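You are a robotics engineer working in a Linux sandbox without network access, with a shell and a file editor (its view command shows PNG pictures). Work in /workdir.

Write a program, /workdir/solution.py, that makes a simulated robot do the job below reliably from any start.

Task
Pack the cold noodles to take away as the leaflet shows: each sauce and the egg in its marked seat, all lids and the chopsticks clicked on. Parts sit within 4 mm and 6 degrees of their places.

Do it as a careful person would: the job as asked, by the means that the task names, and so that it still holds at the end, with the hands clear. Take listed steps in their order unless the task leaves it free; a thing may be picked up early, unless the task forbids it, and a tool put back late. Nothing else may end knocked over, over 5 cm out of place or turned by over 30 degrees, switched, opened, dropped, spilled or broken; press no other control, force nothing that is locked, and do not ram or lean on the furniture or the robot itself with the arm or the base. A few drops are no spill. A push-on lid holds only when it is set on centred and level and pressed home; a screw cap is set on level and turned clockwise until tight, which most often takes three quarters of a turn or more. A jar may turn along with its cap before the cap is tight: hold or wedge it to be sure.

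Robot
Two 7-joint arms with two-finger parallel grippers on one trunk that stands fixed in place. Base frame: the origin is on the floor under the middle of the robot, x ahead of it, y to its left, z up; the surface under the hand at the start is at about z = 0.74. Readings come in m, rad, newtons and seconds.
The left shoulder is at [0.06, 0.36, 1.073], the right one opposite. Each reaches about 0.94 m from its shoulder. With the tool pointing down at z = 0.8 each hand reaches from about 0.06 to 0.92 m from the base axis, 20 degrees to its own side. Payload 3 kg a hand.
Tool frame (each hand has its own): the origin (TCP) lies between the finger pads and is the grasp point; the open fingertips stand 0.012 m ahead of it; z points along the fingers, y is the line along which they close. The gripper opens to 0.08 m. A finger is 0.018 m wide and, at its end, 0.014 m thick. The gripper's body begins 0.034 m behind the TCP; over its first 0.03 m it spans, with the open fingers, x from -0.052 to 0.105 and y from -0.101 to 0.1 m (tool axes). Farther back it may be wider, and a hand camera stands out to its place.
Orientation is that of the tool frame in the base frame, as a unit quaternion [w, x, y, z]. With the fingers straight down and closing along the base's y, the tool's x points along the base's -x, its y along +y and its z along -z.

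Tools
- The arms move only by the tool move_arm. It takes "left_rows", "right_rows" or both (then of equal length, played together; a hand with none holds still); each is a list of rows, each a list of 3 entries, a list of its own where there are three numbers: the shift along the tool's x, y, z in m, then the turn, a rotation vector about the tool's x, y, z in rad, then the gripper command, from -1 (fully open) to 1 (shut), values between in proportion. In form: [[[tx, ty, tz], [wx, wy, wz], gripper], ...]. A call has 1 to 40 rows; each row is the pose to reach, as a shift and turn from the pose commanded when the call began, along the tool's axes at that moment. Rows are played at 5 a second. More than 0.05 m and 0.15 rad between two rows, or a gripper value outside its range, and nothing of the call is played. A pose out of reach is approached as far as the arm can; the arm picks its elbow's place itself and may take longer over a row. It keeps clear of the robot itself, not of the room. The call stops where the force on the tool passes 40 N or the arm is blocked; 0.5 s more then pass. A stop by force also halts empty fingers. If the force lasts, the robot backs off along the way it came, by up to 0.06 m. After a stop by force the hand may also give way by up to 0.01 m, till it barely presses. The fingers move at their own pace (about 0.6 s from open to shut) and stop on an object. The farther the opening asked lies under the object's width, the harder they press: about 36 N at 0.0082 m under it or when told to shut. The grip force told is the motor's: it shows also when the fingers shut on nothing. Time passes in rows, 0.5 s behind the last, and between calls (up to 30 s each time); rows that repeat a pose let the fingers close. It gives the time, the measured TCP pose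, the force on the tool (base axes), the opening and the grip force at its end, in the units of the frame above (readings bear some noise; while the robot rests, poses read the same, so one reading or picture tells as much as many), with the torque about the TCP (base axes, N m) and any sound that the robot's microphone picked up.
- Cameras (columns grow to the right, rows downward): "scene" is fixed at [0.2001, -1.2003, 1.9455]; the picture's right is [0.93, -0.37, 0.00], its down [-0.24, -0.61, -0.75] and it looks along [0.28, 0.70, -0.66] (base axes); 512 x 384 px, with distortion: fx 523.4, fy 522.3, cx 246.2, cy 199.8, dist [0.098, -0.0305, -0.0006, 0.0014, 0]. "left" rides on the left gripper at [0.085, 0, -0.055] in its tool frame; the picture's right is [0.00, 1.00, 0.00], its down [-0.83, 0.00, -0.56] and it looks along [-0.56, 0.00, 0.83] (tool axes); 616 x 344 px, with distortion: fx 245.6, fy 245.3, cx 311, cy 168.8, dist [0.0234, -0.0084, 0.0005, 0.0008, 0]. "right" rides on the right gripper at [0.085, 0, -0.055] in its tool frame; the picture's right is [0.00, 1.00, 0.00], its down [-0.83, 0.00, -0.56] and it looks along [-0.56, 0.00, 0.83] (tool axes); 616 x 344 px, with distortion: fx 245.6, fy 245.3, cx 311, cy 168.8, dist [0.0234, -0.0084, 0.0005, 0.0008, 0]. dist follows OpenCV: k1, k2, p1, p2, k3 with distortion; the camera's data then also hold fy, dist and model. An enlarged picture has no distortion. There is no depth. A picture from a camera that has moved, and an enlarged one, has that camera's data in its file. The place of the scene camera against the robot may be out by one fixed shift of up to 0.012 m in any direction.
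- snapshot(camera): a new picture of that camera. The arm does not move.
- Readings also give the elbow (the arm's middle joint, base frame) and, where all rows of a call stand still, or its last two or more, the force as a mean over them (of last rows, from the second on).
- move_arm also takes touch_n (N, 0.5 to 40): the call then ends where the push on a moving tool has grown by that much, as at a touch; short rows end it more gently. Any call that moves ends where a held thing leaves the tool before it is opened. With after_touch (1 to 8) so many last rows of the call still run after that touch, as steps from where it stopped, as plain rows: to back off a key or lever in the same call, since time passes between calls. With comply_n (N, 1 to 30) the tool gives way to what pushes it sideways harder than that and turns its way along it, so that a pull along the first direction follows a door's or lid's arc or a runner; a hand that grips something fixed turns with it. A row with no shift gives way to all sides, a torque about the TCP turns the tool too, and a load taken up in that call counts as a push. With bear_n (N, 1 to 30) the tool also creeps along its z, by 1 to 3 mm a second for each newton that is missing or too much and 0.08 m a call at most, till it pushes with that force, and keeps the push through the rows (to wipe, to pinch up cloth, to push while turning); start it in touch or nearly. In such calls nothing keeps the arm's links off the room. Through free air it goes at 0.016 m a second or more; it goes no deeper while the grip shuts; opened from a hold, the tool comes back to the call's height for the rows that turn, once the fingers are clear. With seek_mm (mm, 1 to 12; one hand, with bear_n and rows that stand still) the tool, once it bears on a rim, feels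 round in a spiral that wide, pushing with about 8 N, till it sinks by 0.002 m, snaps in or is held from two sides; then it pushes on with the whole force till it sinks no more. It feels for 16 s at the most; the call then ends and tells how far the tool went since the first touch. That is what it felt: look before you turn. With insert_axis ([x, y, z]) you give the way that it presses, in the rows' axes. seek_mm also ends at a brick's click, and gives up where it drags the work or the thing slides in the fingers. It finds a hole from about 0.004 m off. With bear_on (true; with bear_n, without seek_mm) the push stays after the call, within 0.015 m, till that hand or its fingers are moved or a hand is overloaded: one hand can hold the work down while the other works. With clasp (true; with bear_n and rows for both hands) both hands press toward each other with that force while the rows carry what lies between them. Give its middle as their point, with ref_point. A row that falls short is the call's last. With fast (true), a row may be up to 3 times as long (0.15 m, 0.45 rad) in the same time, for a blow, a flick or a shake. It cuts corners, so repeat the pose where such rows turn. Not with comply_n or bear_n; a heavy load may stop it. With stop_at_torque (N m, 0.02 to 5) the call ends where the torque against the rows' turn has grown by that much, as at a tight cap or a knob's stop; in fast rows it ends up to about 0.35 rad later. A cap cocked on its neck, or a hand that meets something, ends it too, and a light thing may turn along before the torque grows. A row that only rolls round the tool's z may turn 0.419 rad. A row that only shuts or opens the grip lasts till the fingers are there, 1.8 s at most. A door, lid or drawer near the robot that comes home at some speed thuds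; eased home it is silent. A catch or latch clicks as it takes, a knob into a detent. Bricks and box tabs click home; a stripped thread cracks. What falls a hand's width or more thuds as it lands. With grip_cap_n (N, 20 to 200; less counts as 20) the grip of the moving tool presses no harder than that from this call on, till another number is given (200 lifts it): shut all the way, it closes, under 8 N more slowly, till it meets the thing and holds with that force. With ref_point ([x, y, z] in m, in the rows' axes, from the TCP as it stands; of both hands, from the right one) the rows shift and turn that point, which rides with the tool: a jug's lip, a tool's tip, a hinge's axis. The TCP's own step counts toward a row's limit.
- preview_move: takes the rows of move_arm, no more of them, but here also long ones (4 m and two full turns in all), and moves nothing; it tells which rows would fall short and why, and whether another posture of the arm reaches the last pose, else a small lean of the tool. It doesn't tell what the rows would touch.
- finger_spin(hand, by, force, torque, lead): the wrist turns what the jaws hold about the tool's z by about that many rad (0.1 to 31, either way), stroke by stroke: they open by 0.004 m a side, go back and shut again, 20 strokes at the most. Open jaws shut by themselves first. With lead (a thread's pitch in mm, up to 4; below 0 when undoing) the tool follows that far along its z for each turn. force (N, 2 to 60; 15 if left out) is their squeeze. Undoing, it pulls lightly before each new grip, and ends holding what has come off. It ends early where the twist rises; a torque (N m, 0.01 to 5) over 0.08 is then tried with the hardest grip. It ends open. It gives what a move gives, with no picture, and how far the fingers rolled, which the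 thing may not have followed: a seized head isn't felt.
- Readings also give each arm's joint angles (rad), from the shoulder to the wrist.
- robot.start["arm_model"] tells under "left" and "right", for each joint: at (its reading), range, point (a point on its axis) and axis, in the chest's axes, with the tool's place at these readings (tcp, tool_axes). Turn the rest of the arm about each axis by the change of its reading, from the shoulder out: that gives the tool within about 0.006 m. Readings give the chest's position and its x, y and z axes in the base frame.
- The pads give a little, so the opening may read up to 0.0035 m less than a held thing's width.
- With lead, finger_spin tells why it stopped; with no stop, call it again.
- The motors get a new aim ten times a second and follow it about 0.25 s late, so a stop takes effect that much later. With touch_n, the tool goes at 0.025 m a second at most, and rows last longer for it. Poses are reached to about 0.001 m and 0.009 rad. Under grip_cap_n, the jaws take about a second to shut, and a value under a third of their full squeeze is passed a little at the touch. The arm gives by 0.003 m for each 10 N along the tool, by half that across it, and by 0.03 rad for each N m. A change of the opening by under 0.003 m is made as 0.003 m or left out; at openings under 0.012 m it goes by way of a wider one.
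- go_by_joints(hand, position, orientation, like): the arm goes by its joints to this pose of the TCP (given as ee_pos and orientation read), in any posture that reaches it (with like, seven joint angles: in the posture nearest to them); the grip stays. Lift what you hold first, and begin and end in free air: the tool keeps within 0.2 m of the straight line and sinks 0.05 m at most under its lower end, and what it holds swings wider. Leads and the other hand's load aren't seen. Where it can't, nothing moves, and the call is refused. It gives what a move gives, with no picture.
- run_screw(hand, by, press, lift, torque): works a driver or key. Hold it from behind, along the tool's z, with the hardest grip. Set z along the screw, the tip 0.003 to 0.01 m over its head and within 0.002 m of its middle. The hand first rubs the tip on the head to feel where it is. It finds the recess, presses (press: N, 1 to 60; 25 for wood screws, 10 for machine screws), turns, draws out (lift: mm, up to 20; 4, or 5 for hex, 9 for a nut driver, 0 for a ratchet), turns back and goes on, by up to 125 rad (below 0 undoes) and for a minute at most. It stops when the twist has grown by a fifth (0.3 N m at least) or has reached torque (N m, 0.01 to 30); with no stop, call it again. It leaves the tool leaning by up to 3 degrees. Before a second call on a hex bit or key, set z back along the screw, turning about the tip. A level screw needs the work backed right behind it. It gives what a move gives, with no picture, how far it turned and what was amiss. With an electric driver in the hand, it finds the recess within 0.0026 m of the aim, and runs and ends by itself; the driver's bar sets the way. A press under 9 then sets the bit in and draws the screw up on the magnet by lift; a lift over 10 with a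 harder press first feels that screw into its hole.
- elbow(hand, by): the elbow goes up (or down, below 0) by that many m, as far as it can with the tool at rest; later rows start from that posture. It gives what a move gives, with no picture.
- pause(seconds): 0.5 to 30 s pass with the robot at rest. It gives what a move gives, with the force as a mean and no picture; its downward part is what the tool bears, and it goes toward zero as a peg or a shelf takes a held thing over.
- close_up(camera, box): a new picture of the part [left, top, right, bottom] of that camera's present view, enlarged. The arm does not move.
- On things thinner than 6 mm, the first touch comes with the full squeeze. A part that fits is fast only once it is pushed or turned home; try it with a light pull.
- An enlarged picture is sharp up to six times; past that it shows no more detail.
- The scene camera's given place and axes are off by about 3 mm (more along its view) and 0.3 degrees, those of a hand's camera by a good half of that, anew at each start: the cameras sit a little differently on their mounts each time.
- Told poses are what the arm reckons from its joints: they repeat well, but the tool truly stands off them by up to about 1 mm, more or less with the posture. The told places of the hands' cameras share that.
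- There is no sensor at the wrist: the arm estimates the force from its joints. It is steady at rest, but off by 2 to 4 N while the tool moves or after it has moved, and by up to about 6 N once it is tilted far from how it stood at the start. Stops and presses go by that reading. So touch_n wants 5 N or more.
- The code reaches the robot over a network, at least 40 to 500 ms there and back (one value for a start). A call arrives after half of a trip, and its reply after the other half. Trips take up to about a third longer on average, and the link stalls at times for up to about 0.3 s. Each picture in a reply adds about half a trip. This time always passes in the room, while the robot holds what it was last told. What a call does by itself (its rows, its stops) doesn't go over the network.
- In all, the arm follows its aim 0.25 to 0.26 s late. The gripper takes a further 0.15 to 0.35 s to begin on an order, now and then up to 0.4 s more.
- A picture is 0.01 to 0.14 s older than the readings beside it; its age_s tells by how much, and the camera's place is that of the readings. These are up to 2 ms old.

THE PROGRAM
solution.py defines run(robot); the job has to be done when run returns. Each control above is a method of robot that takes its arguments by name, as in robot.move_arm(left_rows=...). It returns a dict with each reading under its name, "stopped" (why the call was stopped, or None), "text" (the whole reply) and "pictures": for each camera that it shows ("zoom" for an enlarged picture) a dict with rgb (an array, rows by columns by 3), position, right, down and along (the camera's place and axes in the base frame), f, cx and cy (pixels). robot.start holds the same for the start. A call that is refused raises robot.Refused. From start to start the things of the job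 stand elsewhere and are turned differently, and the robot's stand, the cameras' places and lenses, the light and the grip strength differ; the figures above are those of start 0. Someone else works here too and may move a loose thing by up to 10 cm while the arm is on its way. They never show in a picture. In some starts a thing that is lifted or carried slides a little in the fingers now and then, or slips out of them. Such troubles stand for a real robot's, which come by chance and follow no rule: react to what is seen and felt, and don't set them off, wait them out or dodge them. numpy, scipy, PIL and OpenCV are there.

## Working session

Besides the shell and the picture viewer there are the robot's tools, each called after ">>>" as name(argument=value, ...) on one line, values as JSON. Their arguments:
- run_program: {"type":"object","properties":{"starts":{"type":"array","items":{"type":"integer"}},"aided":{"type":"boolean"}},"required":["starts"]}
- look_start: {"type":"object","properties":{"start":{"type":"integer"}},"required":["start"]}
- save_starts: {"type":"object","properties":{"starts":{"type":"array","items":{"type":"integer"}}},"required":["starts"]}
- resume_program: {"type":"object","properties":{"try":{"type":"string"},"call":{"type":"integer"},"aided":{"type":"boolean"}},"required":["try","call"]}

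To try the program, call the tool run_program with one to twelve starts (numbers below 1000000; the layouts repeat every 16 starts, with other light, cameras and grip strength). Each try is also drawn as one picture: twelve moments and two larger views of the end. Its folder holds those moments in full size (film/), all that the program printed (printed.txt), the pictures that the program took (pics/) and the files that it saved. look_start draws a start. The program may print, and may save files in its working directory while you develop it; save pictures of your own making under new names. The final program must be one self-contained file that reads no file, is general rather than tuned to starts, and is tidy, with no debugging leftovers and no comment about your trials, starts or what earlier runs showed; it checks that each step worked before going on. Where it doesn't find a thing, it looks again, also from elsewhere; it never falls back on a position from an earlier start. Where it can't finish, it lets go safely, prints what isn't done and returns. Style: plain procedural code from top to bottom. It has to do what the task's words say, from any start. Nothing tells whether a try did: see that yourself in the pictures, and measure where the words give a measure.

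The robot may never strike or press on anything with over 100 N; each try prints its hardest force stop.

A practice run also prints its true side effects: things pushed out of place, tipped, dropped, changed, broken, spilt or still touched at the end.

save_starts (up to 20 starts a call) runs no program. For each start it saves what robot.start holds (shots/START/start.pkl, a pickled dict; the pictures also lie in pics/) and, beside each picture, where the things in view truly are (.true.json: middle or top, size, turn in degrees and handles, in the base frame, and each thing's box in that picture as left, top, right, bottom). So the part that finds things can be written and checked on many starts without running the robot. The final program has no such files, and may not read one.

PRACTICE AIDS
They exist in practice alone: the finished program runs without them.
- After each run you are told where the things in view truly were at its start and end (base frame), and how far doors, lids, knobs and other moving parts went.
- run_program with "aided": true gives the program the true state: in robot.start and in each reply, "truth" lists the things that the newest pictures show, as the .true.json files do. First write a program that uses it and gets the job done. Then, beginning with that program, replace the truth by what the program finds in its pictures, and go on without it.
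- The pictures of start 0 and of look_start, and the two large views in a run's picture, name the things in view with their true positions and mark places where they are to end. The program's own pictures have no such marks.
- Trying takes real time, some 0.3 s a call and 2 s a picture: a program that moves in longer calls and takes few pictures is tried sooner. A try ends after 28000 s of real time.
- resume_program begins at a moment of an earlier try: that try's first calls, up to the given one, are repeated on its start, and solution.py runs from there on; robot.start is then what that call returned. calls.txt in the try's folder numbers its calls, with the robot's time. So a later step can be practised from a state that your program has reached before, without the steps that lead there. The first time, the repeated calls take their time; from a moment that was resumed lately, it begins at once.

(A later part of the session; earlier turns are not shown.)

```bash
cd /workdir && cat dev.py tlib.py
```

```text
# ================================================================ development harness
import sys, pickle, traceback, time as _time
NAMES={'takeaway bowl':'bowl','sauce insert':'insert','chilli oil cup':'chilli','vinegar cup':'vinegar','sesame paste cup':'sesame','tea egg':'egg','dome lid':'dome','chopstick pack':'chopsticks','cup lid':'lid','egg stand':'stand','chopstick rest':'rest'}
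np.set_printoptions(suppress=True,precision=4,linewidth=200)
D={'calls':0,'truth':[],'n':0,'notes':[]}
def tfoot(t): return np.array(t['centre'])-UP*t['size'][2]/2
def note(s): D['notes'].append(s); print('NOTE',s)
class Spy:
    def __init__(s,r): s.r=r; s.start=r.start; s.Refused=r.Refused
    def __getattr__(s,n):
        f=getattr(s.r,n)
        def g(**k):
            r=f(**k); D['calls']+=1
            if n=='snapshot': D['truth']=r.get('truth',[]); D['pic']=r['pictures'][k['camera']]
            for l in r['text'].split('\n'):
                if 'heard' in l or 'out of reach' in l or 'stopped' in l or 'left the' in l: print('   >> call',D['calls'],r.get('time'),l[:200])
                if 'out of reach' in l: note('reach@%d'%D['calls'])
                if 'heard' in l and l.strip()!='heard: snap': note(l[7:30]+'@%d'%D['calls'])
                if 'left the' in l: note('slip@%d'%D['calls'])
            return r
        return g
def terr(name,pose):
    T=[t for t in D['truth'] if NAMES.get(t['name'])==name.split()[-1]]
    if pose is None or not T: return [(t['centre'],t['tilt']) for t in T]
    t=min(T,key=lambda t:np.linalg.norm(tfoot(t)-pose[:3]))
    return 'err %s dyaw %.1f tilt %.0f/%d'%(((pose[:3]-tfoot(t))*1000).round(1),wrap(pose[5]-t['yaw'],180) if name in PERIOD else 0,np.hypot(*pose[3:5]),t['tilt'])
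def wrapf(n,after,before=None):
    f=globals()[n]
    def g(*a,**k):
        if before: before(*a,**k)
        r=f(*a,**k); after(r,*a,**k); return r
    globals()[n]=g
def _look(v,hand):
    D['n']+=1; tag=sys._getframe(2).f_code.co_name
    print(' look',D['n'],tag,hand,'call',D['calls'],'t',state['reading']['time'])
    pickle.dump(dict(pic=D['pic'],truth=D['truth'],hand=hand,tool=tool_pose(hand),att=attitude(hand),width=state['reading'][hand+'_grip_width'],position=v['position'],world={k:p.copy() for k,p in world.items()},packed=list(packed),held=state['held'],tag=tag,name=D.get('name')),open('%03d_%s.pk'%(D['n'],tag),'wb'))
wrapf('look',_look)
wrapf('locate',lambda r,v,n,*a:print('  locate',n,None if r is None else r.round(4),terr(n,r)))
wrapf('in_fingers',lambda r,v,h,n:print('  in_fingers',n,'change',None if r is None else ((r-world[n])*[1e3,1e3,1e3,1,1,1]).round(1),terr(n,r),'w',state['reading'][h+'_grip_width'],state['reading'][h+'_finger_force']))
def _pack(n):
    D['name']=n; print('=== PACK',n,'call',D['calls'])
    pickle.dump(dict(world=world,packed=packed,state={k:v for k,v in state.items() if k not in('robot','reading')}),open('state_%03d.pk'%D['calls'],'wb'))
wrapf('pack',lambda r,n:None,_pack)
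def _survey(r,*w):
    for n in SEARCH_ORDER:
        if n not in packed: print('  survey',n,world[n].round(3),terr(n,world[n]))
wrapf('survey',_survey,lambda *w:note('survey(%s)@%d'%(w[-1],D['calls'])) if len(w)<5 else None)
wrapf('choose_grasp',lambda r,n:print(' grasp',n,r and {k:(v if k=='hand' else np.round(v,2).tolist()) for k,v in r.items()}) or (r or note('nograsp '+n)))
wrapf('choose_press',lambda r,n:print(' press',n,r))
for _n in ('pick_up','set_down','press_home'): wrapf(_n,lambda r,n,*a,_n=_n:print(' ',_n,n,bool(r),'call',D['calls']) or (r or note('%s(%s)@%d'%(_n,n,D['calls']))))
wrapf('sits_in_place',lambda r,n:print('  sits',n,bool(r),((world[n]-place_of(n))*[1e3,1e3,1e3,1,1,1]).round(1)) or (r or note('sits(%s)@%d'%(n,D['calls']))))
def _move(r,h,p,yaw,lean,*a,**k):
    e=attitude(h)-[yaw,lean]
    if not r or 'touch_n' in k or np.abs(e).max()>2: print('   move',bool(r),'call',D['calls'],'off',((tool_pose(h)[0]-p)*1000).round(1),e.round(1),'F',state['reading'][h+'_contact_force'])
wrapf('move',_move)
wrapf('shift',lambda r,h,d,*a,**k:print('   push',tool_pose(h)[0],state['reading'][h+'_contact_force'],state['snapped']) if d<0 else None)
wrapf('set_fingers',lambda r,h,o:print('   fingers %.4f'%o,state['reading'][h+'_grip_width'],state['reading'][h+'_finger_force']))
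def score(robot):
    T=[t for c in ('scene','left','right') for t in robot.snapshot(camera=c).get('truth',[])]
    if not T: return 'unaided'
    G={}
    for t in T:
        if t not in G.setdefault(NAMES.get(t['name']),[]): G[NAMES.get(t['name'])].append(t)
    out=[]; c=lambda n:np.array(G[n][0]['centre'])
    def add(n,t,goal,z,yaw=None):
        e=apart(t['centre'],goal)*1000; dz=(t['centre'][2]-z)*1000; dy=0 if yaw is None else wrap(t['yaw']-yaw,180)
        out.append('%s%s%.1f'%('!!' if e>3.6 or abs(dz)>2.5 or t['tilt']>3 or abs(dy)>5 else '',n[:3],e)+(' dz%.0f'%dz if abs(dz)>1.5 else '')+(' t%d'%t['tilt'] if t['tilt']>1 else '')+(' y%.0f'%dy if abs(dy)>1.5 else ''))
    for n in STEPS:
        try:
            k=kind_of(n)
            if n in SEAT_ANGLE: add(n,G[n][0],c('insert')+SEAT_CIRCLE*heading(G['insert'][0]['yaw']+SEAT_ANGLE[n]),.823 if n=='egg' else .811)
            elif k=='lid': add('lid',min(G['lid'],key=lambda t:apart(t['centre'],c(STEPS[n]))),c(STEPS[n]),.8245)
            else: add(n,G[n][0],c('dome' if k=='chopsticks' else 'bowl'),{'insert':.8,'dome':.832,'chopsticks':.859}[n],{'dome':G['insert'][0]['yaw'],'chopsticks':G['dome'][0]['yaw']}.get(n))
        except (KeyError,IndexError): out.append('?'+n)
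    return ' '.join(out)
_run=run
def run(robot):
    out=sys.stdout; sys.stdout=open('log.txt','w',buffering=1); spy=Spy(robot); t0=_time.process_time()
    try: (globals().get('_test') or _run)(spy)
    except Exception: traceback.print_exc(file=sys.stdout); note('CRASH '+traceback.format_exc()[-300:])
    s=score(spy); print(s); sys.stdout.close(); sys.stdout=out
    print('packed %d t=%.0f cpu=%.0f |'%(len(packed),state['reading']['time'],_time.process_time()-t0),s,'|','; '.join(D['notes']))

import glob
def restore(robot,*runs):
    """Finds the look of these runs that was taken where the arms now stand, and takes its state."""
    best=None
    for run in runs:
        for f in sorted(glob.glob('/workdir/runs/%s/0*.pk'%run)+glob.glob('/workdir/runs/%s/1*.pk'%run)):
            d=pickle.load(open(f,'rb')); e=np.linalg.norm(d['tool'][0]-robot.start[d['hand']+'_ee_pos'])
            if best is None or e<best[0]-1e-5: best=e,f,d,run
    e,f,d,run=best; say('restored',f,round(e,4))
    s=pickle.load(open(sorted(glob.glob('/workdir/runs/%s/state_*.pk'%run))[0],'rb'))
    world.clear(); world.update(d['world']); packed[:]=d['packed']; state.update(s['state'])
    state.update(robot=robot,reading=robot.start,held=d['held'],hand=d['hand']); D['name']=d['name']
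    for h in SHOULDER: state['opening'][h]=robot.start[h+'_grip_width']
    if d['held']: state['opening'][d['hand']]=OPENINGS[kind_of(d['held'])][1]; state['taken at']=None
    return d['hand']
def tru(robot,*names,cam=None):
    T=robot.snapshot(camera=cam or state['hand'])['truth']
    return ' '.join('%s %s y%.0f t%d'%(NAMES[t['name']][:3],t['centre'],t['yaw'],t['tilt']) for t in T if NAMES.get(t['name']) in names)
def say(*a): print(*a); print(*a,file=OUT)
OUT=sys.stdout
```

>>> run_program(starts=[43,44,46,47,49,51,55,58,61,48,50,52], aided=true)

```text
start 43: the program ran to its end; ended at 469 s after 268 calls; force stops 0; side effects: none; picture: runs/035_start43/film.png
truly, at the start (base frame, m): takeaway bowl middle [0.759, 0.061, 0.771], turned -79.0 degrees; sauce insert middle [0.629, 0.256, 0.748], turned -90.0 degrees; chilli oil cup middle [0.696, -0.168, 0.755], turned -72.0 degrees; vinegar cup middle [0.824, -0.274, 0.755], turned -53.0 degrees; sesame paste cup middle [0.698, -0.08, 0.755], turned -95.0 degrees; tea egg middle [0.798, -0.101, 0.771], turned -106.0 degrees; cup lid middle [0.59, -0.094, 0.744], turned -102.0 degrees; cup lid middle [0.578, -0.176, 0.744], turned -91.0 degrees; cup lid middle [0.609, -0.277, 0.744], turned -76.0 degrees; dome lid middle [0.83, 0.287, 0.775], turned -85.0 degrees; chopstick pack middle [0.597, 0.066, 0.757], turned -84.0 degrees; chopstick rest middle [0.597, 0.061, 0.746], turned -84.0 degrees; egg stand middle [0.798, -0.101, 0.747], turned -106.0 degrees
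truly, at the end (base frame, m): takeaway bowl middle [0.76, 0.061, 0.771], turned -79.0 degrees; sauce insert middle [0.761, 0.061, 0.8], turned -91.0 degrees; chilli oil cup middle [0.791, 0.091, 0.811], turned -9.0 degrees; vinegar cup middle [0.79, 0.03, 0.811], turned 70.0 degrees; sesame paste cup middle [0.732, 0.092, 0.811], turned -124.0 degrees; tea egg middle [0.731, 0.03, 0.823], turned -26.0 degrees; cup lid middle [0.791, 0.09, 0.826], turned -102.0 degrees; cup lid middle [0.791, 0.03, 0.826], turned 120.0 degrees; cup lid middle [0.732, 0.092, 0.824], turned -19.0 degrees; dome lid middle [0.76, 0.061, 0.832], turned -90.0 degrees; chopstick pack middle [0.76, 0.06, 0.86], turned -90.0 degrees
packed 10 t=469 cpu=17 | ins1.0 chi0.9 vin0.8 ses0.8 lid1.0 lid1.0 lid0.0 egg1.8 dom0.0 cho1.0 | slip@17; set_down(insert)@17; survey(insert)@23; slip@36; set_down(insert)@36; survey(insert)@36

start 44: the program ran to its end; ended at 456 s after 233 calls; force stops 0; side effects: none; picture: runs/035_start44/film.png
truly, at the start (base frame, m): takeaway bowl middle [0.778, 0.085, 0.771], turned -91.0 degrees; sauce insert middle [0.661, 0.269, 0.748], turned -79.0 degrees; chilli oil cup middle [0.792, -0.055, 0.755], turned -61.0 degrees; vinegar cup middle [0.689, -0.222, 0.755], turned -72.0 degrees; sesame paste cup middle [0.713, -0.122, 0.755], turned -91.0 degrees; tea egg middle [0.804, -0.168, 0.771], turned -57.0 degrees; cup lid middle [0.644, -0.09, 0.744], turned -82.0 degrees; cup lid middle [0.597, -0.168, 0.744], turned -83.0 degrees; cup lid middle [0.674, -0.316, 0.744], turned -61.0 degrees; dome lid middle [0.847, 0.282, 0.775], turned -93.0 degrees; chopstick pack middle [0.65, 0.052, 0.757], turned -90.0 degrees; chopstick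 rest middle [0.65, 0.047, 0.746], turned -90.0 degrees; egg stand middle [0.804, -0.168, 0.747], turned -57.0 degrees
truly, at the end (base frame, m): takeaway bowl middle [0.779, 0.085, 0.771], turned -91.0 degrees; sauce insert middle [0.78, 0.085, 0.8], turned -89.0 degrees; chilli oil cup middle [0.81, 0.115, 0.811], turned -92.0 degrees; vinegar cup middle [0.81, 0.056, 0.811], turned 20.0 degrees; sesame paste cup middle [0.75, 0.115, 0.811], turned -43.0 degrees; tea egg middle [0.75, 0.054, 0.823], turned 31.0 degrees; cup lid middle [0.811, 0.115, 0.826], turned -93.0 degrees; cup lid middle [0.81, 0.056, 0.824], turned 151.0 degrees; cup lid middle [0.75, 0.115, 0.824], turned -13.0 degrees; dome lid middle [0.779, 0.085, 0.832], turned -90.0 degrees; chopstick pack middle [0.779, 0.085, 0.861], turned -89.0 degrees
packed 10 t=455 cpu=10 | ins1.0 chi0.9 vin0.3 ses0.9 lid1.0 lid0.0 lid0.0 egg1.1 dom0.0 cho0.0 dz2 |

start 46: the program ran to its end; ended at 429 s after 242 calls; force stops 0; side effects: none; picture: runs/035_start46/film.png
truly, at the start (base frame, m): takeaway bowl middle [0.742, 0.052, 0.771], turned -76.0 degrees; sauce insert middle [0.659, 0.252, 0.748], turned -94.0 degrees; chilli oil cup middle [0.7, -0.179, 0.755], turned -90.0 degrees; vinegar cup middle [0.846, -0.251, 0.755], turned -99.0 degrees; sesame paste cup middle [0.688, -0.103, 0.755], turned -81.0 degrees; tea egg middle [0.804, -0.098, 0.771], turned -62.0 degrees; cup lid middle [0.603, -0.094, 0.744], turned -91.0 degrees; cup lid middle [0.623, -0.181, 0.744], turned -83.0 degrees; cup lid middle [0.637, -0.275, 0.744], turned -106.0 degrees; dome lid middle [0.839, 0.275, 0.775], turned -84.0 degrees; chopstick pack middle [0.596, 0.052, 0.757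], turned -85.0 degrees; chopstick rest middle [0.596, 0.047, 0.746], turned -85.0 degrees; egg stand middle [0.804, -0.098, 0.747], turned -62.0 degrees
truly, at the end (base frame, m): takeaway bowl middle [0.742, 0.052, 0.771], turned -76.0 degrees; sauce insert middle [0.743, 0.051, 0.8], turned -89.0 degrees; chilli oil cup middle [0.772, 0.081, 0.811], turned -51.0 degrees; vinegar cup middle [0.774, 0.021, 0.811], turned 37.0 degrees; sesame paste cup middle [0.712, 0.08, 0.811], turned -105.0 degrees; tea egg middle [0.714, 0.02, 0.823], turned 17.0 degrees; cup lid middle [0.774, 0.021, 0.824], turned -81.0 degrees; cup lid middle [0.772, 0.081, 0.824], turned -70.0 degrees; cup lid middle [0.712, 0.08, 0.824], turned -55.0 degrees; dome lid middle [0.742, 0.052, 0.831], turned -89.0 degrees; chopstick pack middle [0.742, 0.052, 0.859], turned -90.0 degrees
packed 10 t=428 cpu=13 | ins1.4 chi0.3 vin1.1 ses0.8 lid0.0 lid0.0 lid0.0 egg0.8 dom0.0 cho0.0 | pick_up(vinegar lid)@111; survey(vinegar lid)@111

start 47: the program ran to its end; ended at 463 s after 244 calls; force stops 0; side effects: none; picture: runs/035_start47/film.png
truly, at the start (base frame, m): takeaway bowl middle [0.774, 0.056, 0.771], turned -93.0 degrees; sauce insert middle [0.626, 0.255, 0.748], turned -95.0 degrees; chilli oil cup middle [0.709, -0.19, 0.755], turned -81.0 degrees; vinegar cup middle [0.799, -0.257, 0.755], turned -83.0 degrees; sesame paste cup middle [0.733, -0.089, 0.755], turned -108.0 degrees; tea egg middle [0.819, -0.147, 0.771], turned -56.0 degrees; cup lid middle [0.641, -0.086, 0.744], turned -88.0 degrees; cup lid middle [0.624, -0.166, 0.744], turned -96.0 degrees; cup lid middle [0.701, -0.269, 0.744], turned -88.0 degrees; dome lid middle [0.827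, 0.279, 0.775], turned -89.0 degrees; chopstick pack middle [0.636, 0.055, 0.757], turned -100.0 degrees; chopstick rest middle [0.635, 0.05, 0.746], turned -100.0 degrees; leaflet middle [1.073, 0.134, 0.873], turned -103.0 degrees; egg stand middle [0.819, -0.147, 0.747], turned -56.0 degrees
truly, at the end (base frame, m): takeaway bowl middle [0.775, 0.056, 0.771], turned -94.0 degrees; sauce insert middle [0.776, 0.057, 0.8], turned -90.0 degrees; chilli oil cup middle [0.805, 0.088, 0.811], turned -6.0 degrees; cup lid middle [0.805, 0.088, 0.824], turned -123.0 degrees; dome lid middle [0.775, 0.056, 0.831], turned -90.0 degrees; chopstick pack middle [0.775, 0.056, 0.859], turned -90.0 degrees
packed 10 t=461 cpu=13 | ins1.4 chi1.5 vin0.8 ses1.3 lid0.0 lid1.0 lid0.0 egg1.3 dom0.0 cho0.0 | pick_up(insert)@12; survey(insert)@12

start 49: the program ran to its end; ended at 396 s after 236 calls; force stops 0; side effects: none; picture: runs/035_start49/film.png
truly, at the start (base frame, m): takeaway bowl middle [0.76, 0.061, 0.771], turned -107.0 degrees; sauce insert middle [0.643, 0.253, 0.748], turned -93.0 degrees; chilli oil cup middle [0.774, -0.184, 0.755], turned -73.0 degrees; vinegar cup middle [0.769, -0.27, 0.755], turned -105.0 degrees; sesame paste cup middle [0.727, -0.083, 0.755], turned -84.0 degrees; tea egg middle [0.813, -0.099, 0.771], turned -75.0 degrees; cup lid middle [0.58, -0.092, 0.744], turned -100.0 degrees; cup lid middle [0.604, -0.172, 0.744], turned -88.0 degrees; cup lid middle [0.688, -0.263, 0.744], turned -66.0 degrees; dome lid middle [0.835, 0.276, 0.775], turned -79.0 degrees; chopstick pack middle [0.585, 0.065, 0.757], turned -81.0 degrees; chopstick rest middle [0.585, 0.06, 0.746], turned -81.0 degrees
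truly, at the end (base frame, m): takeaway bowl middle [0.762, 0.061, 0.771], turned -107.0 degrees; sauce insert middle [0.762, 0.062, 0.8], turned -90.0 degrees; chilli oil cup middle [0.792, 0.092, 0.811], turned 77.0 degrees; vinegar cup middle [0.792, 0.032, 0.811], turned 15.0 degrees; sesame paste cup middle [0.733, 0.091, 0.811], turned -104.0 degrees; tea egg middle [0.732, 0.033, 0.823], turned 5.0 degrees; cup lid middle [0.792, 0.092, 0.826], turned -123.0 degrees; cup lid middle [0.792, 0.032, 0.824], turned 140.0 degrees; cup lid middle [0.733, 0.091, 0.826], turned -22.0 degrees; dome lid middle [0.762, 0.061, 0.832], turned -90.0 degrees; chopstick pack middle [0.762, 0.06, 0.86], turned -90.0 degrees
packed 10 t=396 cpu=13 | ins1.0 chi0.4 vin0.4 ses1.0 lid0.0 lid0.0 lid0.0 egg0.8 dom0.0 cho1.0 | pick_up(chilli)@30; survey(chilli)@30

start 51: the program ran to its end; ended at 473 s after 252 calls; force stops 0; side effects: none; picture: runs/035_start51/film.png
truly, at the start (base frame, m): takeaway bowl middle [0.793, 0.04, 0.771], turned -92.0 degrees; sauce insert middle [0.64, 0.279, 0.748], turned -98.0 degrees; chilli oil cup middle [0.827, -0.165, 0.755], turned -112.0 degrees; vinegar cup middle [0.702, -0.254, 0.755], turned -129.0 degrees; sesame paste cup middle [0.753, -0.135, 0.755], turned -82.0 degrees; tea egg middle [0.909, -0.097, 0.771], turned -91.0 degrees; cup lid middle [0.606, -0.084, 0.744], turned -96.0 degrees; cup lid middle [0.635, -0.175, 0.744], turned -80.0 degrees; cup lid middle [0.591, -0.286, 0.744], turned -75.0 degrees; dome lid middle [0.868, 0.246, 0.775], turned -120.0 degrees; chopstick pack middle [0.624, 0.056, 0.757], turned -84.0 degrees; chopstick rest middle [0.625, 0.051, 0.746], turned -84.0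 degrees
truly, at the end (base frame, m): takeaway bowl middle [0.794, 0.04, 0.771], turned -92.0 degrees; sauce insert middle [0.796, 0.041, 0.8], turned -90.0 degrees; chilli oil cup middle [0.826, 0.071, 0.811], turned -169.0 degrees; vinegar cup middle [0.826, 0.011, 0.811], turned -29.0 degrees; sesame paste cup middle [0.768, 0.071, 0.811], turned -12.0 degrees; tea egg middle [0.767, 0.011, 0.823], turned 171.0 degrees; cup lid middle [0.826, 0.071, 0.824], turned -113.0 degrees; cup lid middle [0.826, 0.011, 0.824], turned 175.0 degrees; cup lid middle [0.768, 0.071, 0.826], turned -14.0 degrees; dome lid middle [0.794, 0.04, 0.831], turned -90.0 degrees; chopstick pack middle [0.794, 0.039, 0.859], turned -91.0 degrees
packed 10 t=473 cpu=13 | ins2.2 chi0.4 vin0.4 ses1.7 lid0.0 lid0.0 lid0.0 egg0.8 dom0.0 cho1.0 | slip@54; set_down(vinegar)@54; survey(vinegar)@54

start 55: the program ran to its end; ended at 401 s after 243 calls; force stops 0; side effects: none; picture: runs/035_start55/film.png
truly, at the start (base frame, m): takeaway bowl middle [0.786, 0.043, 0.771], turned -90.0 degrees; sauce insert middle [0.637, 0.284, 0.748], turned -93.0 degrees; chilli oil cup middle [0.774, -0.163, 0.755], turned -59.0 degrees; vinegar cup middle [0.819, -0.299, 0.755], turned -60.0 degrees; sesame paste cup middle [0.719, -0.086, 0.755], turned -95.0 degrees; tea egg middle [0.863, -0.132, 0.771], turned -70.0 degrees; cup lid middle [0.584, -0.088, 0.744], turned -86.0 degrees; cup lid middle [0.575, -0.17, 0.744], turned -93.0 degrees; cup lid middle [0.683, -0.251, 0.744], turned -76.0 degrees; dome lid middle [0.826, 0.248, 0.775], turned -93.0 degrees; chopstick pack middle [0.597, 0.056, 0.757], turned -81.0 degrees; chopstick rest middle [0.598, 0.051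, 0.746], turned -81.0 degrees; egg stand middle [0.863, -0.132, 0.747], turned -70.0 degrees
truly, at the end (base frame, m): takeaway bowl middle [0.788, 0.043, 0.771], turned -90.0 degrees; sauce insert middle [0.79, 0.043, 0.8], turned -90.0 degrees; chilli oil cup middle [0.82, 0.073, 0.811], turned -4.0 degrees; vinegar cup middle [0.819, 0.013, 0.811], turned 55.0 degrees; sesame paste cup middle [0.76, 0.072, 0.811], turned -126.0 degrees; tea egg middle [0.759, 0.014, 0.823], turned -41.0 degrees; cup lid middle [0.82, 0.073, 0.824], turned -83.0 degrees; cup lid middle [0.819, 0.013, 0.824], turned 158.0 degrees; cup lid middle [0.76, 0.072, 0.824], turned -33.0 degrees; dome lid middle [0.788, 0.043, 0.832], turned -90.0 degrees; chopstick pack middle [0.788, 0.042, 0.86], turned -90.0 degrees
packed 10 t=401 cpu=13 | ins2.0 chi0.4 vin0.8 ses0.8 lid0.0 lid0.0 lid0.0 egg1.5 dom0.0 cho1.0 | pick_up(insert)@12; survey(insert)@12

start 58: the program ran to its end; ended at 452 s after 260 calls; force stops 0; side effects: none; picture: runs/035_start58/film.png
truly, at the start (base frame, m): takeaway bowl middle [0.778, 0.06, 0.771], turned -89.0 degrees; sauce insert middle [0.666, 0.293, 0.748], turned -105.0 degrees; chilli oil cup middle [0.701, -0.154, 0.755], turned -93.0 degrees; vinegar cup middle [0.722, -0.237, 0.755], turned -103.0 degrees; sesame paste cup middle [0.756, -0.059, 0.755], turned -90.0 degrees; tea egg middle [0.8, -0.143, 0.771], turned -63.0 degrees; cup lid middle [0.628, -0.097, 0.744], turned -86.0 degrees; cup lid middle [0.597, -0.184, 0.744], turned -95.0 degrees; cup lid middle [0.595, -0.291, 0.744], turned -115.0 degrees; dome lid middle [0.871, 0.297, 0.775], turned -75.0 degrees; chopstick pack middle [0.63, 0.06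, 0.757], turned -102.0 degrees; chopstick rest middle [0.629, 0.055, 0.746], turned -102.0 degrees; egg stand middle [0.8, -0.143, 0.747], turned -63.0 degrees
truly, at the end (base frame, m): 
packed 10 t=451 cpu=13 | ins1.0 chi1.8 vin1.0 ses1.0 lid0.0 lid0.0 lid0.0 egg0.8 dom0.0 cho2.0 | pick_up(vinegar lid)@110; survey(vinegar lid)@110

start 61: the program ran to its end; ended at 544 s after 303 calls; force stops 0; side effects: none; picture: runs/035_start61/film.png
truly, at the start (base frame, m): takeaway bowl middle [0.787, 0.034, 0.771], turned -89.0 degrees; sauce insert middle [0.639, 0.255, 0.748], turned -99.0 degrees; chilli oil cup middle [0.725, -0.177, 0.755], turned -98.0 degrees; vinegar cup middle [0.706, -0.269, 0.755], turned -72.0 degrees; sesame paste cup middle [0.717, -0.104, 0.755], turned -80.0 degrees; tea egg middle [0.811, -0.109, 0.771], turned -124.0 degrees; cup lid middle [0.617, -0.097, 0.744], turned -88.0 degrees; cup lid middle [0.623, -0.183, 0.744], turned -96.0 degrees; cup lid middle [0.621, -0.285, 0.744], turned -68.0 degrees; dome lid middle [0.827, 0.229, 0.775], turned -88.0 degrees; chopstick pack middle [0.617, 0.046, 0.757], turned -121.0 degrees; chopstick rest middle [0.614, 0.041, 0.746], turned -121.0 degrees; egg stand middle [0.811, -0.109, 0.747], turned -124.0 degrees
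truly, at the end (base frame, m): takeaway bowl middle [0.788, 0.034, 0.771], turned -89.0 degrees; sauce insert middle [0.789, 0.033, 0.8], turned -91.0 degrees; chilli oil cup middle [0.82, 0.063, 0.811], turned -31.0 degrees; vinegar cup middle [0.819, 0.004, 0.811], turned 49.0 degrees; sesame paste cup middle [0.761, 0.063, 0.811], turned -108.0 degrees; tea egg middle [0.758, 0.003, 0.823], turned -36.0 degrees; cup lid middle [0.82, 0.063, 0.826], turned -121.0 degrees; cup lid middle [0.761, 0.063, 0.824], turned -52.0 degrees; cup lid middle [0.819, 0.004, 0.824], turned 68.0 degrees; dome lid middle [0.788, 0.034, 0.832], turned -90.0 degrees; chopstick pack middle [0.788, 0.035, 0.86], turned -91.0 degrees
packed 10 t=543 cpu=24 | ins1.4 chi1.1 vin1.5 ses1.2 lid0.0 lid0.0 lid0.0 egg1.1 dom0.0 cho1.0 | pick_up(insert)@12; survey(insert)@12; slip@25; set_down(insert)@25; survey(insert)@25; set_down(sesame)@101; survey(sesame)@107; slip@218; set_down(egg)@218; survey(egg)@218; thud@247; slip@247; set_down(dome)@247; survey(dome)@247

start 48: the program ran to its end; ended at 411 s after 174 calls; force stops 0; side effects: none; picture: runs/035_start48/film.png
truly, at the start (base frame, m): takeaway bowl middle [0.752, 0.051, 0.771], turned -103.0 degrees; sauce insert middle [0.695, 0.259, 0.748], turned -88.0 degrees; chilli oil cup middle [0.787, -0.208, 0.755], turned -102.0 degrees; vinegar cup middle [0.694, -0.293, 0.755], turned -62.0 degrees; sesame paste cup middle [0.729, -0.102, 0.755], turned -100.0 degrees; tea egg middle [0.804, -0.086, 0.771], turned -90.0 degrees; cup lid middle [0.595, -0.081, 0.744], turned -89.0 degrees; cup lid middle [0.59, -0.163, 0.744], turned -81.0 degrees; cup lid middle [0.611, -0.277, 0.744], turned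 -118.0 degrees; dome lid middle [0.872, 0.302, 0.775], turned -85.0 degrees; chopstick pack middle [0.593, 0.057, 0.757], turned -105.0 degrees; chopstick rest middle [0.592, 0.052, 0.746], turned -105.0 degrees
truly, at the end (base frame, m): takeaway bowl middle [0.752, 0.051, 0.771], turned -103.0 degrees; sauce insert middle [0.753, 0.051, 0.8], turned -90.0 degrees; chilli oil cup middle [0.782, 0.081, 0.811], turned -38.0 degrees; vinegar cup middle [0.783, 0.021, 0.811], turned 74.0 degrees; sesame paste cup middle [0.735, -0.085, 0.761], turned -170.0 degrees; tea egg middle [0.804, -0.086, 0.771], turned -90.0 degrees; cup lid middle [0.595, -0.081, 0.744], turned -89.0 degrees; cup lid middle [0.59, -0.163, 0.744], turned -81.0 degrees; cup lid middle [0.611, -0.277, 0.744], turned -118.0 degrees; dome lid middle [0.872, 0.302, 0.775], turned -85.0 degrees; chopstick pack middle [0.593, 0.057, 0.757], turned -105.0 degrees
packed 3 t=409 cpu=64 | ins1.0 chi0.8 vin0.4 !!ses166.1 dz-50 t81 !!lid247.4 dz-81 !!lid213.9 dz-81 !!lid140.1 dz-81 !!egg134.3 dz-52 !!dom278.2 dz-57 y5 !!cho371.3 dz-102 y-20 | slip@71; set_down(sesame)@71; survey(sesame)@71; pick_up(sesame)@87; survey(sesame)@87; pick_up(sesame)@95; survey(sesame)@95; pick_up(sesame)@111; survey(sesame)@111; pick_up(sesame)@127; survey(sesame)@127; pick_up(sesame)@135; survey(sesame)@135; pick_up(sesame)@151; survey(sesame)@151; pick_up(sesame)@159; survey(sesame)@159

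start 50: the program ran to its end; ended at 546 s after 272 calls; force stops 0; side effects: none; picture: runs/035_start50/film.png
truly, at the start (base frame, m): takeaway bowl middle [0.789, 0.053, 0.771], turned -101.0 degrees; sauce insert middle [0.636, 0.282, 0.748], turned -100.0 degrees; chilli oil cup middle [0.691, -0.18, 0.755], turned -66.0 degrees; vinegar cup middle [0.714, -0.281, 0.755], turned -103.0 degrees; sesame paste cup middle [0.745, -0.089, 0.755], turned -82.0 degrees; tea egg middle [0.813, -0.168, 0.771], turned -75.0 degrees; cup lid middle [0.63, -0.098, 0.744], turned -83.0 degrees; cup lid middle [0.577, -0.174, 0.744], turned -80.0 degrees; cup lid middle [0.633, -0.307, 0.744], turned -129.0 degrees; dome lid middle [0.834, 0.289, 0.775], turned -97.0 degrees; chopstick pack middle [0.571, 0.063, 0.757], turned -92.0 degrees; chopstick rest middle [0.571, 0.058, 0.746], turned -92.0 degrees
truly, at the end (base frame, m): takeaway bowl middle [0.791, 0.054, 0.771], turned -101.0 degrees; sauce insert middle [0.792, 0.054, 0.8], turned -90.0 degrees; chilli oil cup middle [0.821, 0.083, 0.811], turned -3.0 degrees; vinegar cup middle [0.821, 0.024, 0.811], turned 12.0 degrees; sesame paste cup middle [0.764, 0.083, 0.811], turned -10.0 degrees; tea egg middle [0.762, 0.024, 0.823], turned 7.0 degrees; cup lid middle [0.821, 0.083, 0.826], turned -99.0 degrees; cup lid middle [0.821, 0.024, 0.824], turned 163.0 degrees; cup lid middle [0.764, 0.083, 0.824], turned -73.0 degrees; dome lid middle [0.791, 0.054, 0.831], turned -91.0 degrees; chopstick pack middle [0.791, 0.052, 0.859], turned -91.0 degrees
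packed 10 t=544 cpu=10 | ins1.0 chi1.0 vin0.8 ses1.8 lid0.0 lid0.0 lid0.0 egg0.4 dom0.0 cho2.0 | press_home(chopsticks)@241

start 52: the program ran to its end; ended at 409 s after 241 calls; force stops 0; side effects: none; picture: runs/035_start52/film.png
truly, at the start (base frame, m): takeaway bowl middle [0.79, 0.034, 0.771], turned -87.0 degrees; sauce insert middle [0.64, 0.261, 0.748], turned -97.0 degrees; chilli oil cup middle [0.686, -0.165, 0.755], turned -103.0 degrees; vinegar cup middle [0.789, -0.262, 0.755], turned -68.0 degrees; sesame paste cup middle [0.731, -0.092, 0.755], turned -81.0 degrees; tea egg middle [0.806, -0.167, 0.771], turned -93.0 degrees; cup lid middle [0.597, -0.082, 0.744], turned -89.0 degrees; cup lid middle [0.606, -0.185, 0.744], turned -86.0 degrees; cup lid middle [0.689, -0.292, 0.744], turned -109.0 degrees; dome lid middle [0.831, 0.317, 0.775], turned -95.0 degrees; chopstick pack middle [0.607, 0.056, 0.757], turned -86.0 degrees; chopstick rest middle [0.608, 0.051, 0.746], turned -86.0 degrees; egg stand middle [0.806, -0.167, 0.747], turned -93.0 degrees
truly, at the end (base frame, m): takeaway bowl middle [0.79, 0.034, 0.771], turned -87.0 degrees; sauce insert middle [0.791, 0.033, 0.8], turned -90.0 degrees; chilli oil cup middle [0.819, 0.062, 0.811], turned -72.0 degrees; vinegar cup middle [0.819, 0.003, 0.811], turned 73.0 degrees; sesame paste cup middle [0.762, 0.063, 0.811], turned -101.0 degrees; tea egg middle [0.76, 0.002, 0.823], turned -5.0 degrees; cup lid middle [0.819, 0.062, 0.824], turned -101.0 degrees; cup lid middle [0.819, 0.003, 0.824], turned 166.0 degrees; cup lid middle [0.762, 0.063, 0.826], turned -67.0 degrees; dome lid middle [0.79, 0.034, 0.831], turned -90.0 degrees; chopstick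 pack middle [0.79, 0.032, 0.859], turned -88.0 degrees
packed 10 t=409 cpu=12 | ins1.4 chi1.8 vin1.7 ses0.8 lid0.0 lid0.0 lid0.0 egg1.8 dom0.0 cho2.0 y2 | pick_up(sesame lid)@139; survey(sesame lid)@139
```

```bash
cd /workdir && awk '/PACK sesame call/{f=1} f' runs/035_start48/log.txt | head -60; sed -n 66,74p runs/035_start48/calls.txt | cut -c1-250; echo; awk '/PACK chopsticks/{f=1} f' runs/035_start50/log.txt | cut -c1-200
```

```text
=== PACK sesame call 61
 grasp sesame {'cost': 0.16, 'hand': 'left', 'take': [-154, 25], 'put': [-162, 25], 'offset': 0, 'wide': 0.06}
 look 14 pick_up left call 66 t 128.0
  locate sesame [ 0.7286 -0.1022  0.74    0.      0.      0.    ] err [-0.4 -0.2  0. ] dyaw 0.0 tilt 0/0
   move True call 67 off [-0.5 -0.2  0.2] [ 0.1 -0.1] F [1.4, -1.1, 0.7]
 look 15 pick_up left call 68 t 129.9
  locate sesame [ 0.7289 -0.1021  0.74    0.      0.      0.    ] err [-0.1 -0.1  0. ] dyaw 0.0 tilt 0/0
   move True call 69 off [-0.1  0.3  0.6] [-0.2 -0. ] F [0.8, -0.6, 0.6]
   fingers 0.0400 0.0452 26.9
  pick_up sesame True call 70
   >> call 71 136.4 stopped in row 6 (left hand): the held thing left the tool; the commanded pose is now the measured one
NOTE slip@71
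   move False call 71 off [-0.3  0.6 -2.8] [-0.2  0. ] F [1.5, -0.9, -0.6]
  set_down sesame False call 71
NOTE set_down(sesame)@71
NOTE survey(sesame)@71
 look 16 survey left call 75 t 145.5
 look 17 survey left call 77 t 150.1
 look 18 survey left call 79 t 154.8
 look 19 survey right call 82 t 165.2
  survey bowl [0.751 0.051 0.74  0.    0.    0.   ] err [-0.7  0.5  0. ] dyaw 0.0 tilt 0/0
  survey dome [ 0.871  0.301  0.74   0.     0.    95.58 ] err [-1.5 -1.3  0. ] dyaw 0.6 tilt 0/0
  survey chopsticks [ 0.592  0.057  0.75   0.     0.    74.837] err [-1.   0.3 -1.6] dyaw -0.2 tilt 0/0
  survey egg [ 0.803 -0.085  0.744  0.     0.     0.   ] err [-1.1  0.7 -0.2] dyaw 0.0 tilt 0/0
  survey sesame [ 0.732 -0.086  0.74   0.     0.     0.   ] err [-2.6 -1.  -6. ] dyaw 0.0 tilt 0/81
  survey chilli lid [ 0.594 -0.081  0.74   0.     0.     0.   ] err [-1.3 -0.4  0.5] dyaw 0.0 tilt 0/0
  survey vinegar lid [ 0.588 -0.163  0.74   0.     0.     0.   ] err [-1.5 -0.4  0.5] dyaw 0.0 tilt 0/0
  survey sesame lid [ 0.61  -0.278  0.74   0.     0.     0.   ] err [-1.3 -0.6  0.5] dyaw 0.0 tilt 0/0
 grasp sesame {'cost': 0.27, 'hand': 'left', 'take': [-146, 25], 'put': [-162, 25], 'offset': 0, 'wide': 0.06}
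 look 20 pick_up left call 87 t 180.6
  locate sesame None [([0.735, -0.085, 0.761], 81)]
  pick_up sesame False call 87
NOTE pick_up(sesame)@87
NOTE survey(sesame)@87
 look 21 survey left call 91 t 189.9
  survey bowl [0.751 0.051 0.74  0.    0.    0.   ] err [-0.7  0.5  0. ] dyaw 0.0 tilt 0/0
  survey dome [ 0.87   0.301  0.74   0.     0.    95.893] err [-1.9 -1.2  0. ] dyaw 0.9 tilt 0/0
  survey chopsticks [ 0.592  0.057  0.75   0.     0.    74.91 ] err [-1.1  0.5 -1.6] dyaw -0.1 tilt 0/0
  survey egg [ 0.8   -0.086  0.744  0.     0.     0.   ] err [-4.   0.4 -0.1] dyaw 0.0 tilt 0/0
  survey sesame [ 0.733 -0.088  0.74   0.     0.     0.   ] err [-2.1 -3.1 -6. ] dyaw 0.0 tilt 0/81
  survey chilli lid [ 0.594 -0.081  0.74   0.     0.     0.   ] err [-1.5 -0.1  0.5] dyaw 0.0 tilt 0/0
  survey vinegar lid [ 0.589 -0.163  0.74   0.     0.     0.   ] err [-1.4 -0.1  0.5] dyaw 0.0 tilt 0/0
  survey sesame lid [ 0.61  -0.277  0.74   0.     0.     0.   ] err [-1.4 -0.   0.5] dyaw 0.0 tilt 0/0
 grasp sesame {'cost': 0.3, 'hand': 'left', 'take': [-150, 30], 'put': [-162, 30], 'offset': 0, 'wide': 0.06}
 look 22 pick_up left call 95 t 201.9
  locate sesame None [([0.735, -0.085, 0.761], 81)]
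  pick_up sesame False call 95
NOTE pick_up(sesame)@95
NOTE survey(sesame)@95
 look 23 survey left call 99 t 211.4
 look 24 survey left call 101 t 216.0
 look 25 survey left call 103 t 220.5
 look 26 survey right call 106 t 230.2
  survey bowl [0.751 0.051 0.74  0.    0.    0.   ] err [-0.7  0.5  0. ] dyaw 0.0 tilt 0/0
  survey dome [ 0.87   0.301  0.74   0.     0.    94.877] err [-2.  -1.4  0. ] dyaw -0.1 tilt 0/0
  survey chopsticks [ 0.592  0.057  0.75   0.     0.    74.779] err [-1.  -0.1 -1.7] dyaw -0.2 tilt 0/0
  survey egg [ 0.802 -0.085  0.744  0.     0.     0.   ] err [-1.7  0.7  0. ] dyaw 0.0 tilt 0/0
  survey sesame [ 0.732 -0.086  0.74   0.     0.     0.   ] err [-2.8 -1.1 -6. ] dyaw 0.0 tilt 0/81
  survey chilli lid [ 0.594 -0.082  0.74   0.     0.     0.   ] err [-1.2 -0.6  0.5] dyaw 0.0 tilt 0/0
  survey vinegar lid [ 0.589 -0.164  0.74   0.     0.     0.   ] err [-1.5 -0.7  0.5] dyaw 0.0 tilt 0/0
66 128.3 s snapshot
67 129.9 s move_arm
68 130.2 s snapshot
69 132.7 s move_arm
70 134.6 s move_arm
71 136.4 s move_arm
72 137.9 s move_arm
73 143.7 s move_arm
74 145.5 s move_arm

=== PACK chopsticks call 204
 grasp chopsticks {'cost': 0.72, 'hand': 'left', 'take': [87.72, 20.0], 'put': [89.19, 20.0], 'offset': 0.03, 'wide': 0.04}
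 look 37 pick_up left call 209 t 434.5
  locate chopsticks [ 0.5715  0.062   0.7521  0.073  -0.0007 87.6544] err [ 0.5 -1.   0.1] dyaw -0.3 tilt 0/0
   move True call 210 off [ 0.6  0.7 -0.5] [0.4 0. ] F [0.4, 0.8, 0.7]
 look 38 pick_up left call 211 t 438.6
  locate chopsticks [ 0.5717  0.0625  0.7522  0.2486 -0.0116 87.7007] err [ 0.7 -0.5  0.2] dyaw -0.3 tilt 0/0
   move True call 212 off [-0.1  0.4  0.2] [-0.1 -0. ] F [-0.2, 0.4, 0.8]
   fingers 0.0120 0.0186 33.9
  pick_up chopsticks True call 213
 look 39 set_down left call 216 t 449.6
  in_fingers chopsticks change [ 0.1  0.8  0.   0.  -0.  -0. ] err [ 0.4 -0.1 -0.5] dyaw 0.1 tilt 0/1 w 0.0186 33.9
  locate dome [ 0.7907  0.0534  0.7953  0.      0.     89.1852] err [ 0.7 -0.6 -0.7] dyaw -0.8 tilt 0/0
   move True call 219 off [-0.4 -0.6  3.1] [0.3 0.6] F [-2.5, 1.1, 5.2]
   fingers 0.0300 0.0295 0.0
  set_down chopsticks True call 221
 press chopsticks ['left', np.float64(-0.8148483687027124), 0]
   fingers 0.0400 0.0396 0.1
   move True call 224 off [ 0.4 -0.2  0. ] [0.1 0. ] F [1.3, 1.2, 0.6]
   push [0.7911 0.0534 0.8837] [1.1, 1.1, 2.5] False
   push [0.7911 0.0534 0.8799] [0.5, 0.5, 0.3] False
   push [0.7911 0.0535 0.8768] [0.2, 0.3, 0.6] False
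   push [0.7914 0.0533 0.8763] [-0.3, 0.4, 3.7] False
   push [0.7914 0.0533 0.876 ] [0.2, 0.2, 7.2] False
   push [0.7917 0.0532 0.8759] [-0.8, 0.7, 11.8] False
   move True call 232 off [-0.3 -0.4 -0.5] [0.1 0.1] F [1.3, 0.7, 0.6]
   push [0.7905 0.0528 0.8824] [1.3, 0.5, 0.8] False
   push [0.7905 0.0526 0.8803] [1.3, 0.1, 1.1] False
   push [0.7907 0.0525 0.8771] [1.3, 0.3, 0.7] False
   push [0.791  0.0526 0.8763] [0.6, 0.7, 3.6] False
   push [0.7912 0.0525 0.8761] [1.1, 0.4, 7.6] False
   push [0.7913 0.0524 0.876 ] [-0.2, 1.0, 11.7] False
   push [0.7915 0.0522 0.8759] [-2.6, 1.7, 16.6] False
   push [0.7916 0.0518 0.8757] [-4.8, 2.8, 21.1] False
  press_home chopsticks False call 241
NOTE press_home(chopsticks)@241
 grasp chopsticks {'cost': 0.72, 'hand': 'left', 'take': [89.19, 20.0], 'put': [89.19, 20.0], 'offset': 0.03, 'wide': 0.03}
 look 40 pick_up left call 244 t 497.5
  locate chopsticks [ 0.7908  0.0508  0.8547 -0.1309 -0.0037 89.5661] err [-0.2 -0.2  0.7] dyaw -0.4 tilt 0/0
   move True call 245 off [-0.2  0.3 -0.2] [-0.2 -0.2] F [0.6, -0.6, 0.6]
 look 41 pick_up left call 246 t 501.9
  locate chopsticks [ 0.7907  0.0512  0.8546 -0.229   0.0007 89.5856] err [-0.3  0.2  0.6] dyaw -0.4 tilt 0/0
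   move True call 247 off [0.3 0.5 0.4] [-0.2 -0.2] F [1.6, 0.2, -0.3]
   fingers 0.0120 0.0186 33.5
  pick_up chopsticks True call 248
 look 42 set_down left call 251 t 510.3
  in_fingers chopsticks change [ 0.1  0.6  0.   0.   0.  -0.2] err [ 0.6 -0.5  1.2] dyaw -0.6 tilt 1/0 w 0.0186 33.8
  locate dome [ 0.7912  0.0532  0.7953  0.      0.     89.1852] err [ 1.2 -0.8 -0.7] dyaw 0.2 tilt 0/0
   move True call 254 off [-0.6 -0.4  2.8] [-0.2  0.3] F [-1.5, 0.5, 3.6]
   fingers 0.0300 0.0295 0.1
  set_down chopsticks True call 256
 press chopsticks ['left', np.float64(-0.8148445091570125), 0]
   fingers 0.0400 0.0396 0.1
   move True call 259 off [ 0.4 -0.1 -0.4] [-0.2  0.1] F [1.3, -1.0, 0.9]
   push [0.7915 0.0531 0.8817] [1.0, -0.3, 1.0] False
   push [0.7917 0.053  0.8813] [-0.1, -0.1, 4.7] False
   push [0.7917 0.0529 0.8807] [-1.5, 0.3, 8.0] False
   push [0.7918 0.0525 0.8762] [-1.1, -0.2, 7.3] False
   push [0.7923 0.0524 0.8761] [-2.2, -0.6, 10.3] False
   push [0.7922 0.0524 0.876 ] [-1.2, 0.0, 13.6] False
   >> call 266 538.2 heard: snap
  press_home chopsticks True call 266
 look 43 sits_in_place left call 267 t 538.2
  locate dome [ 0.7906  0.0534  0.795   0.      0.     89.1846] err [-0.4 -0.6 -1. ] dyaw 0.2 tilt 0/0
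  locate chopsticks [ 0.7894  0.0521  0.8547  0.0191  0.016  89.0835] err [-1.6  0.1  0.7] dyaw 0.1 tilt 0/0
  sits chopsticks True [-1.2 -1.4 -3.3  0.   0.  -0.1]
The noodles are packed.
ins1.0 chi1.0 vin0.8 ses1.8 lid0.0 lid0.0 lid0.0 egg0.4 dom0.0 cho2.0
```

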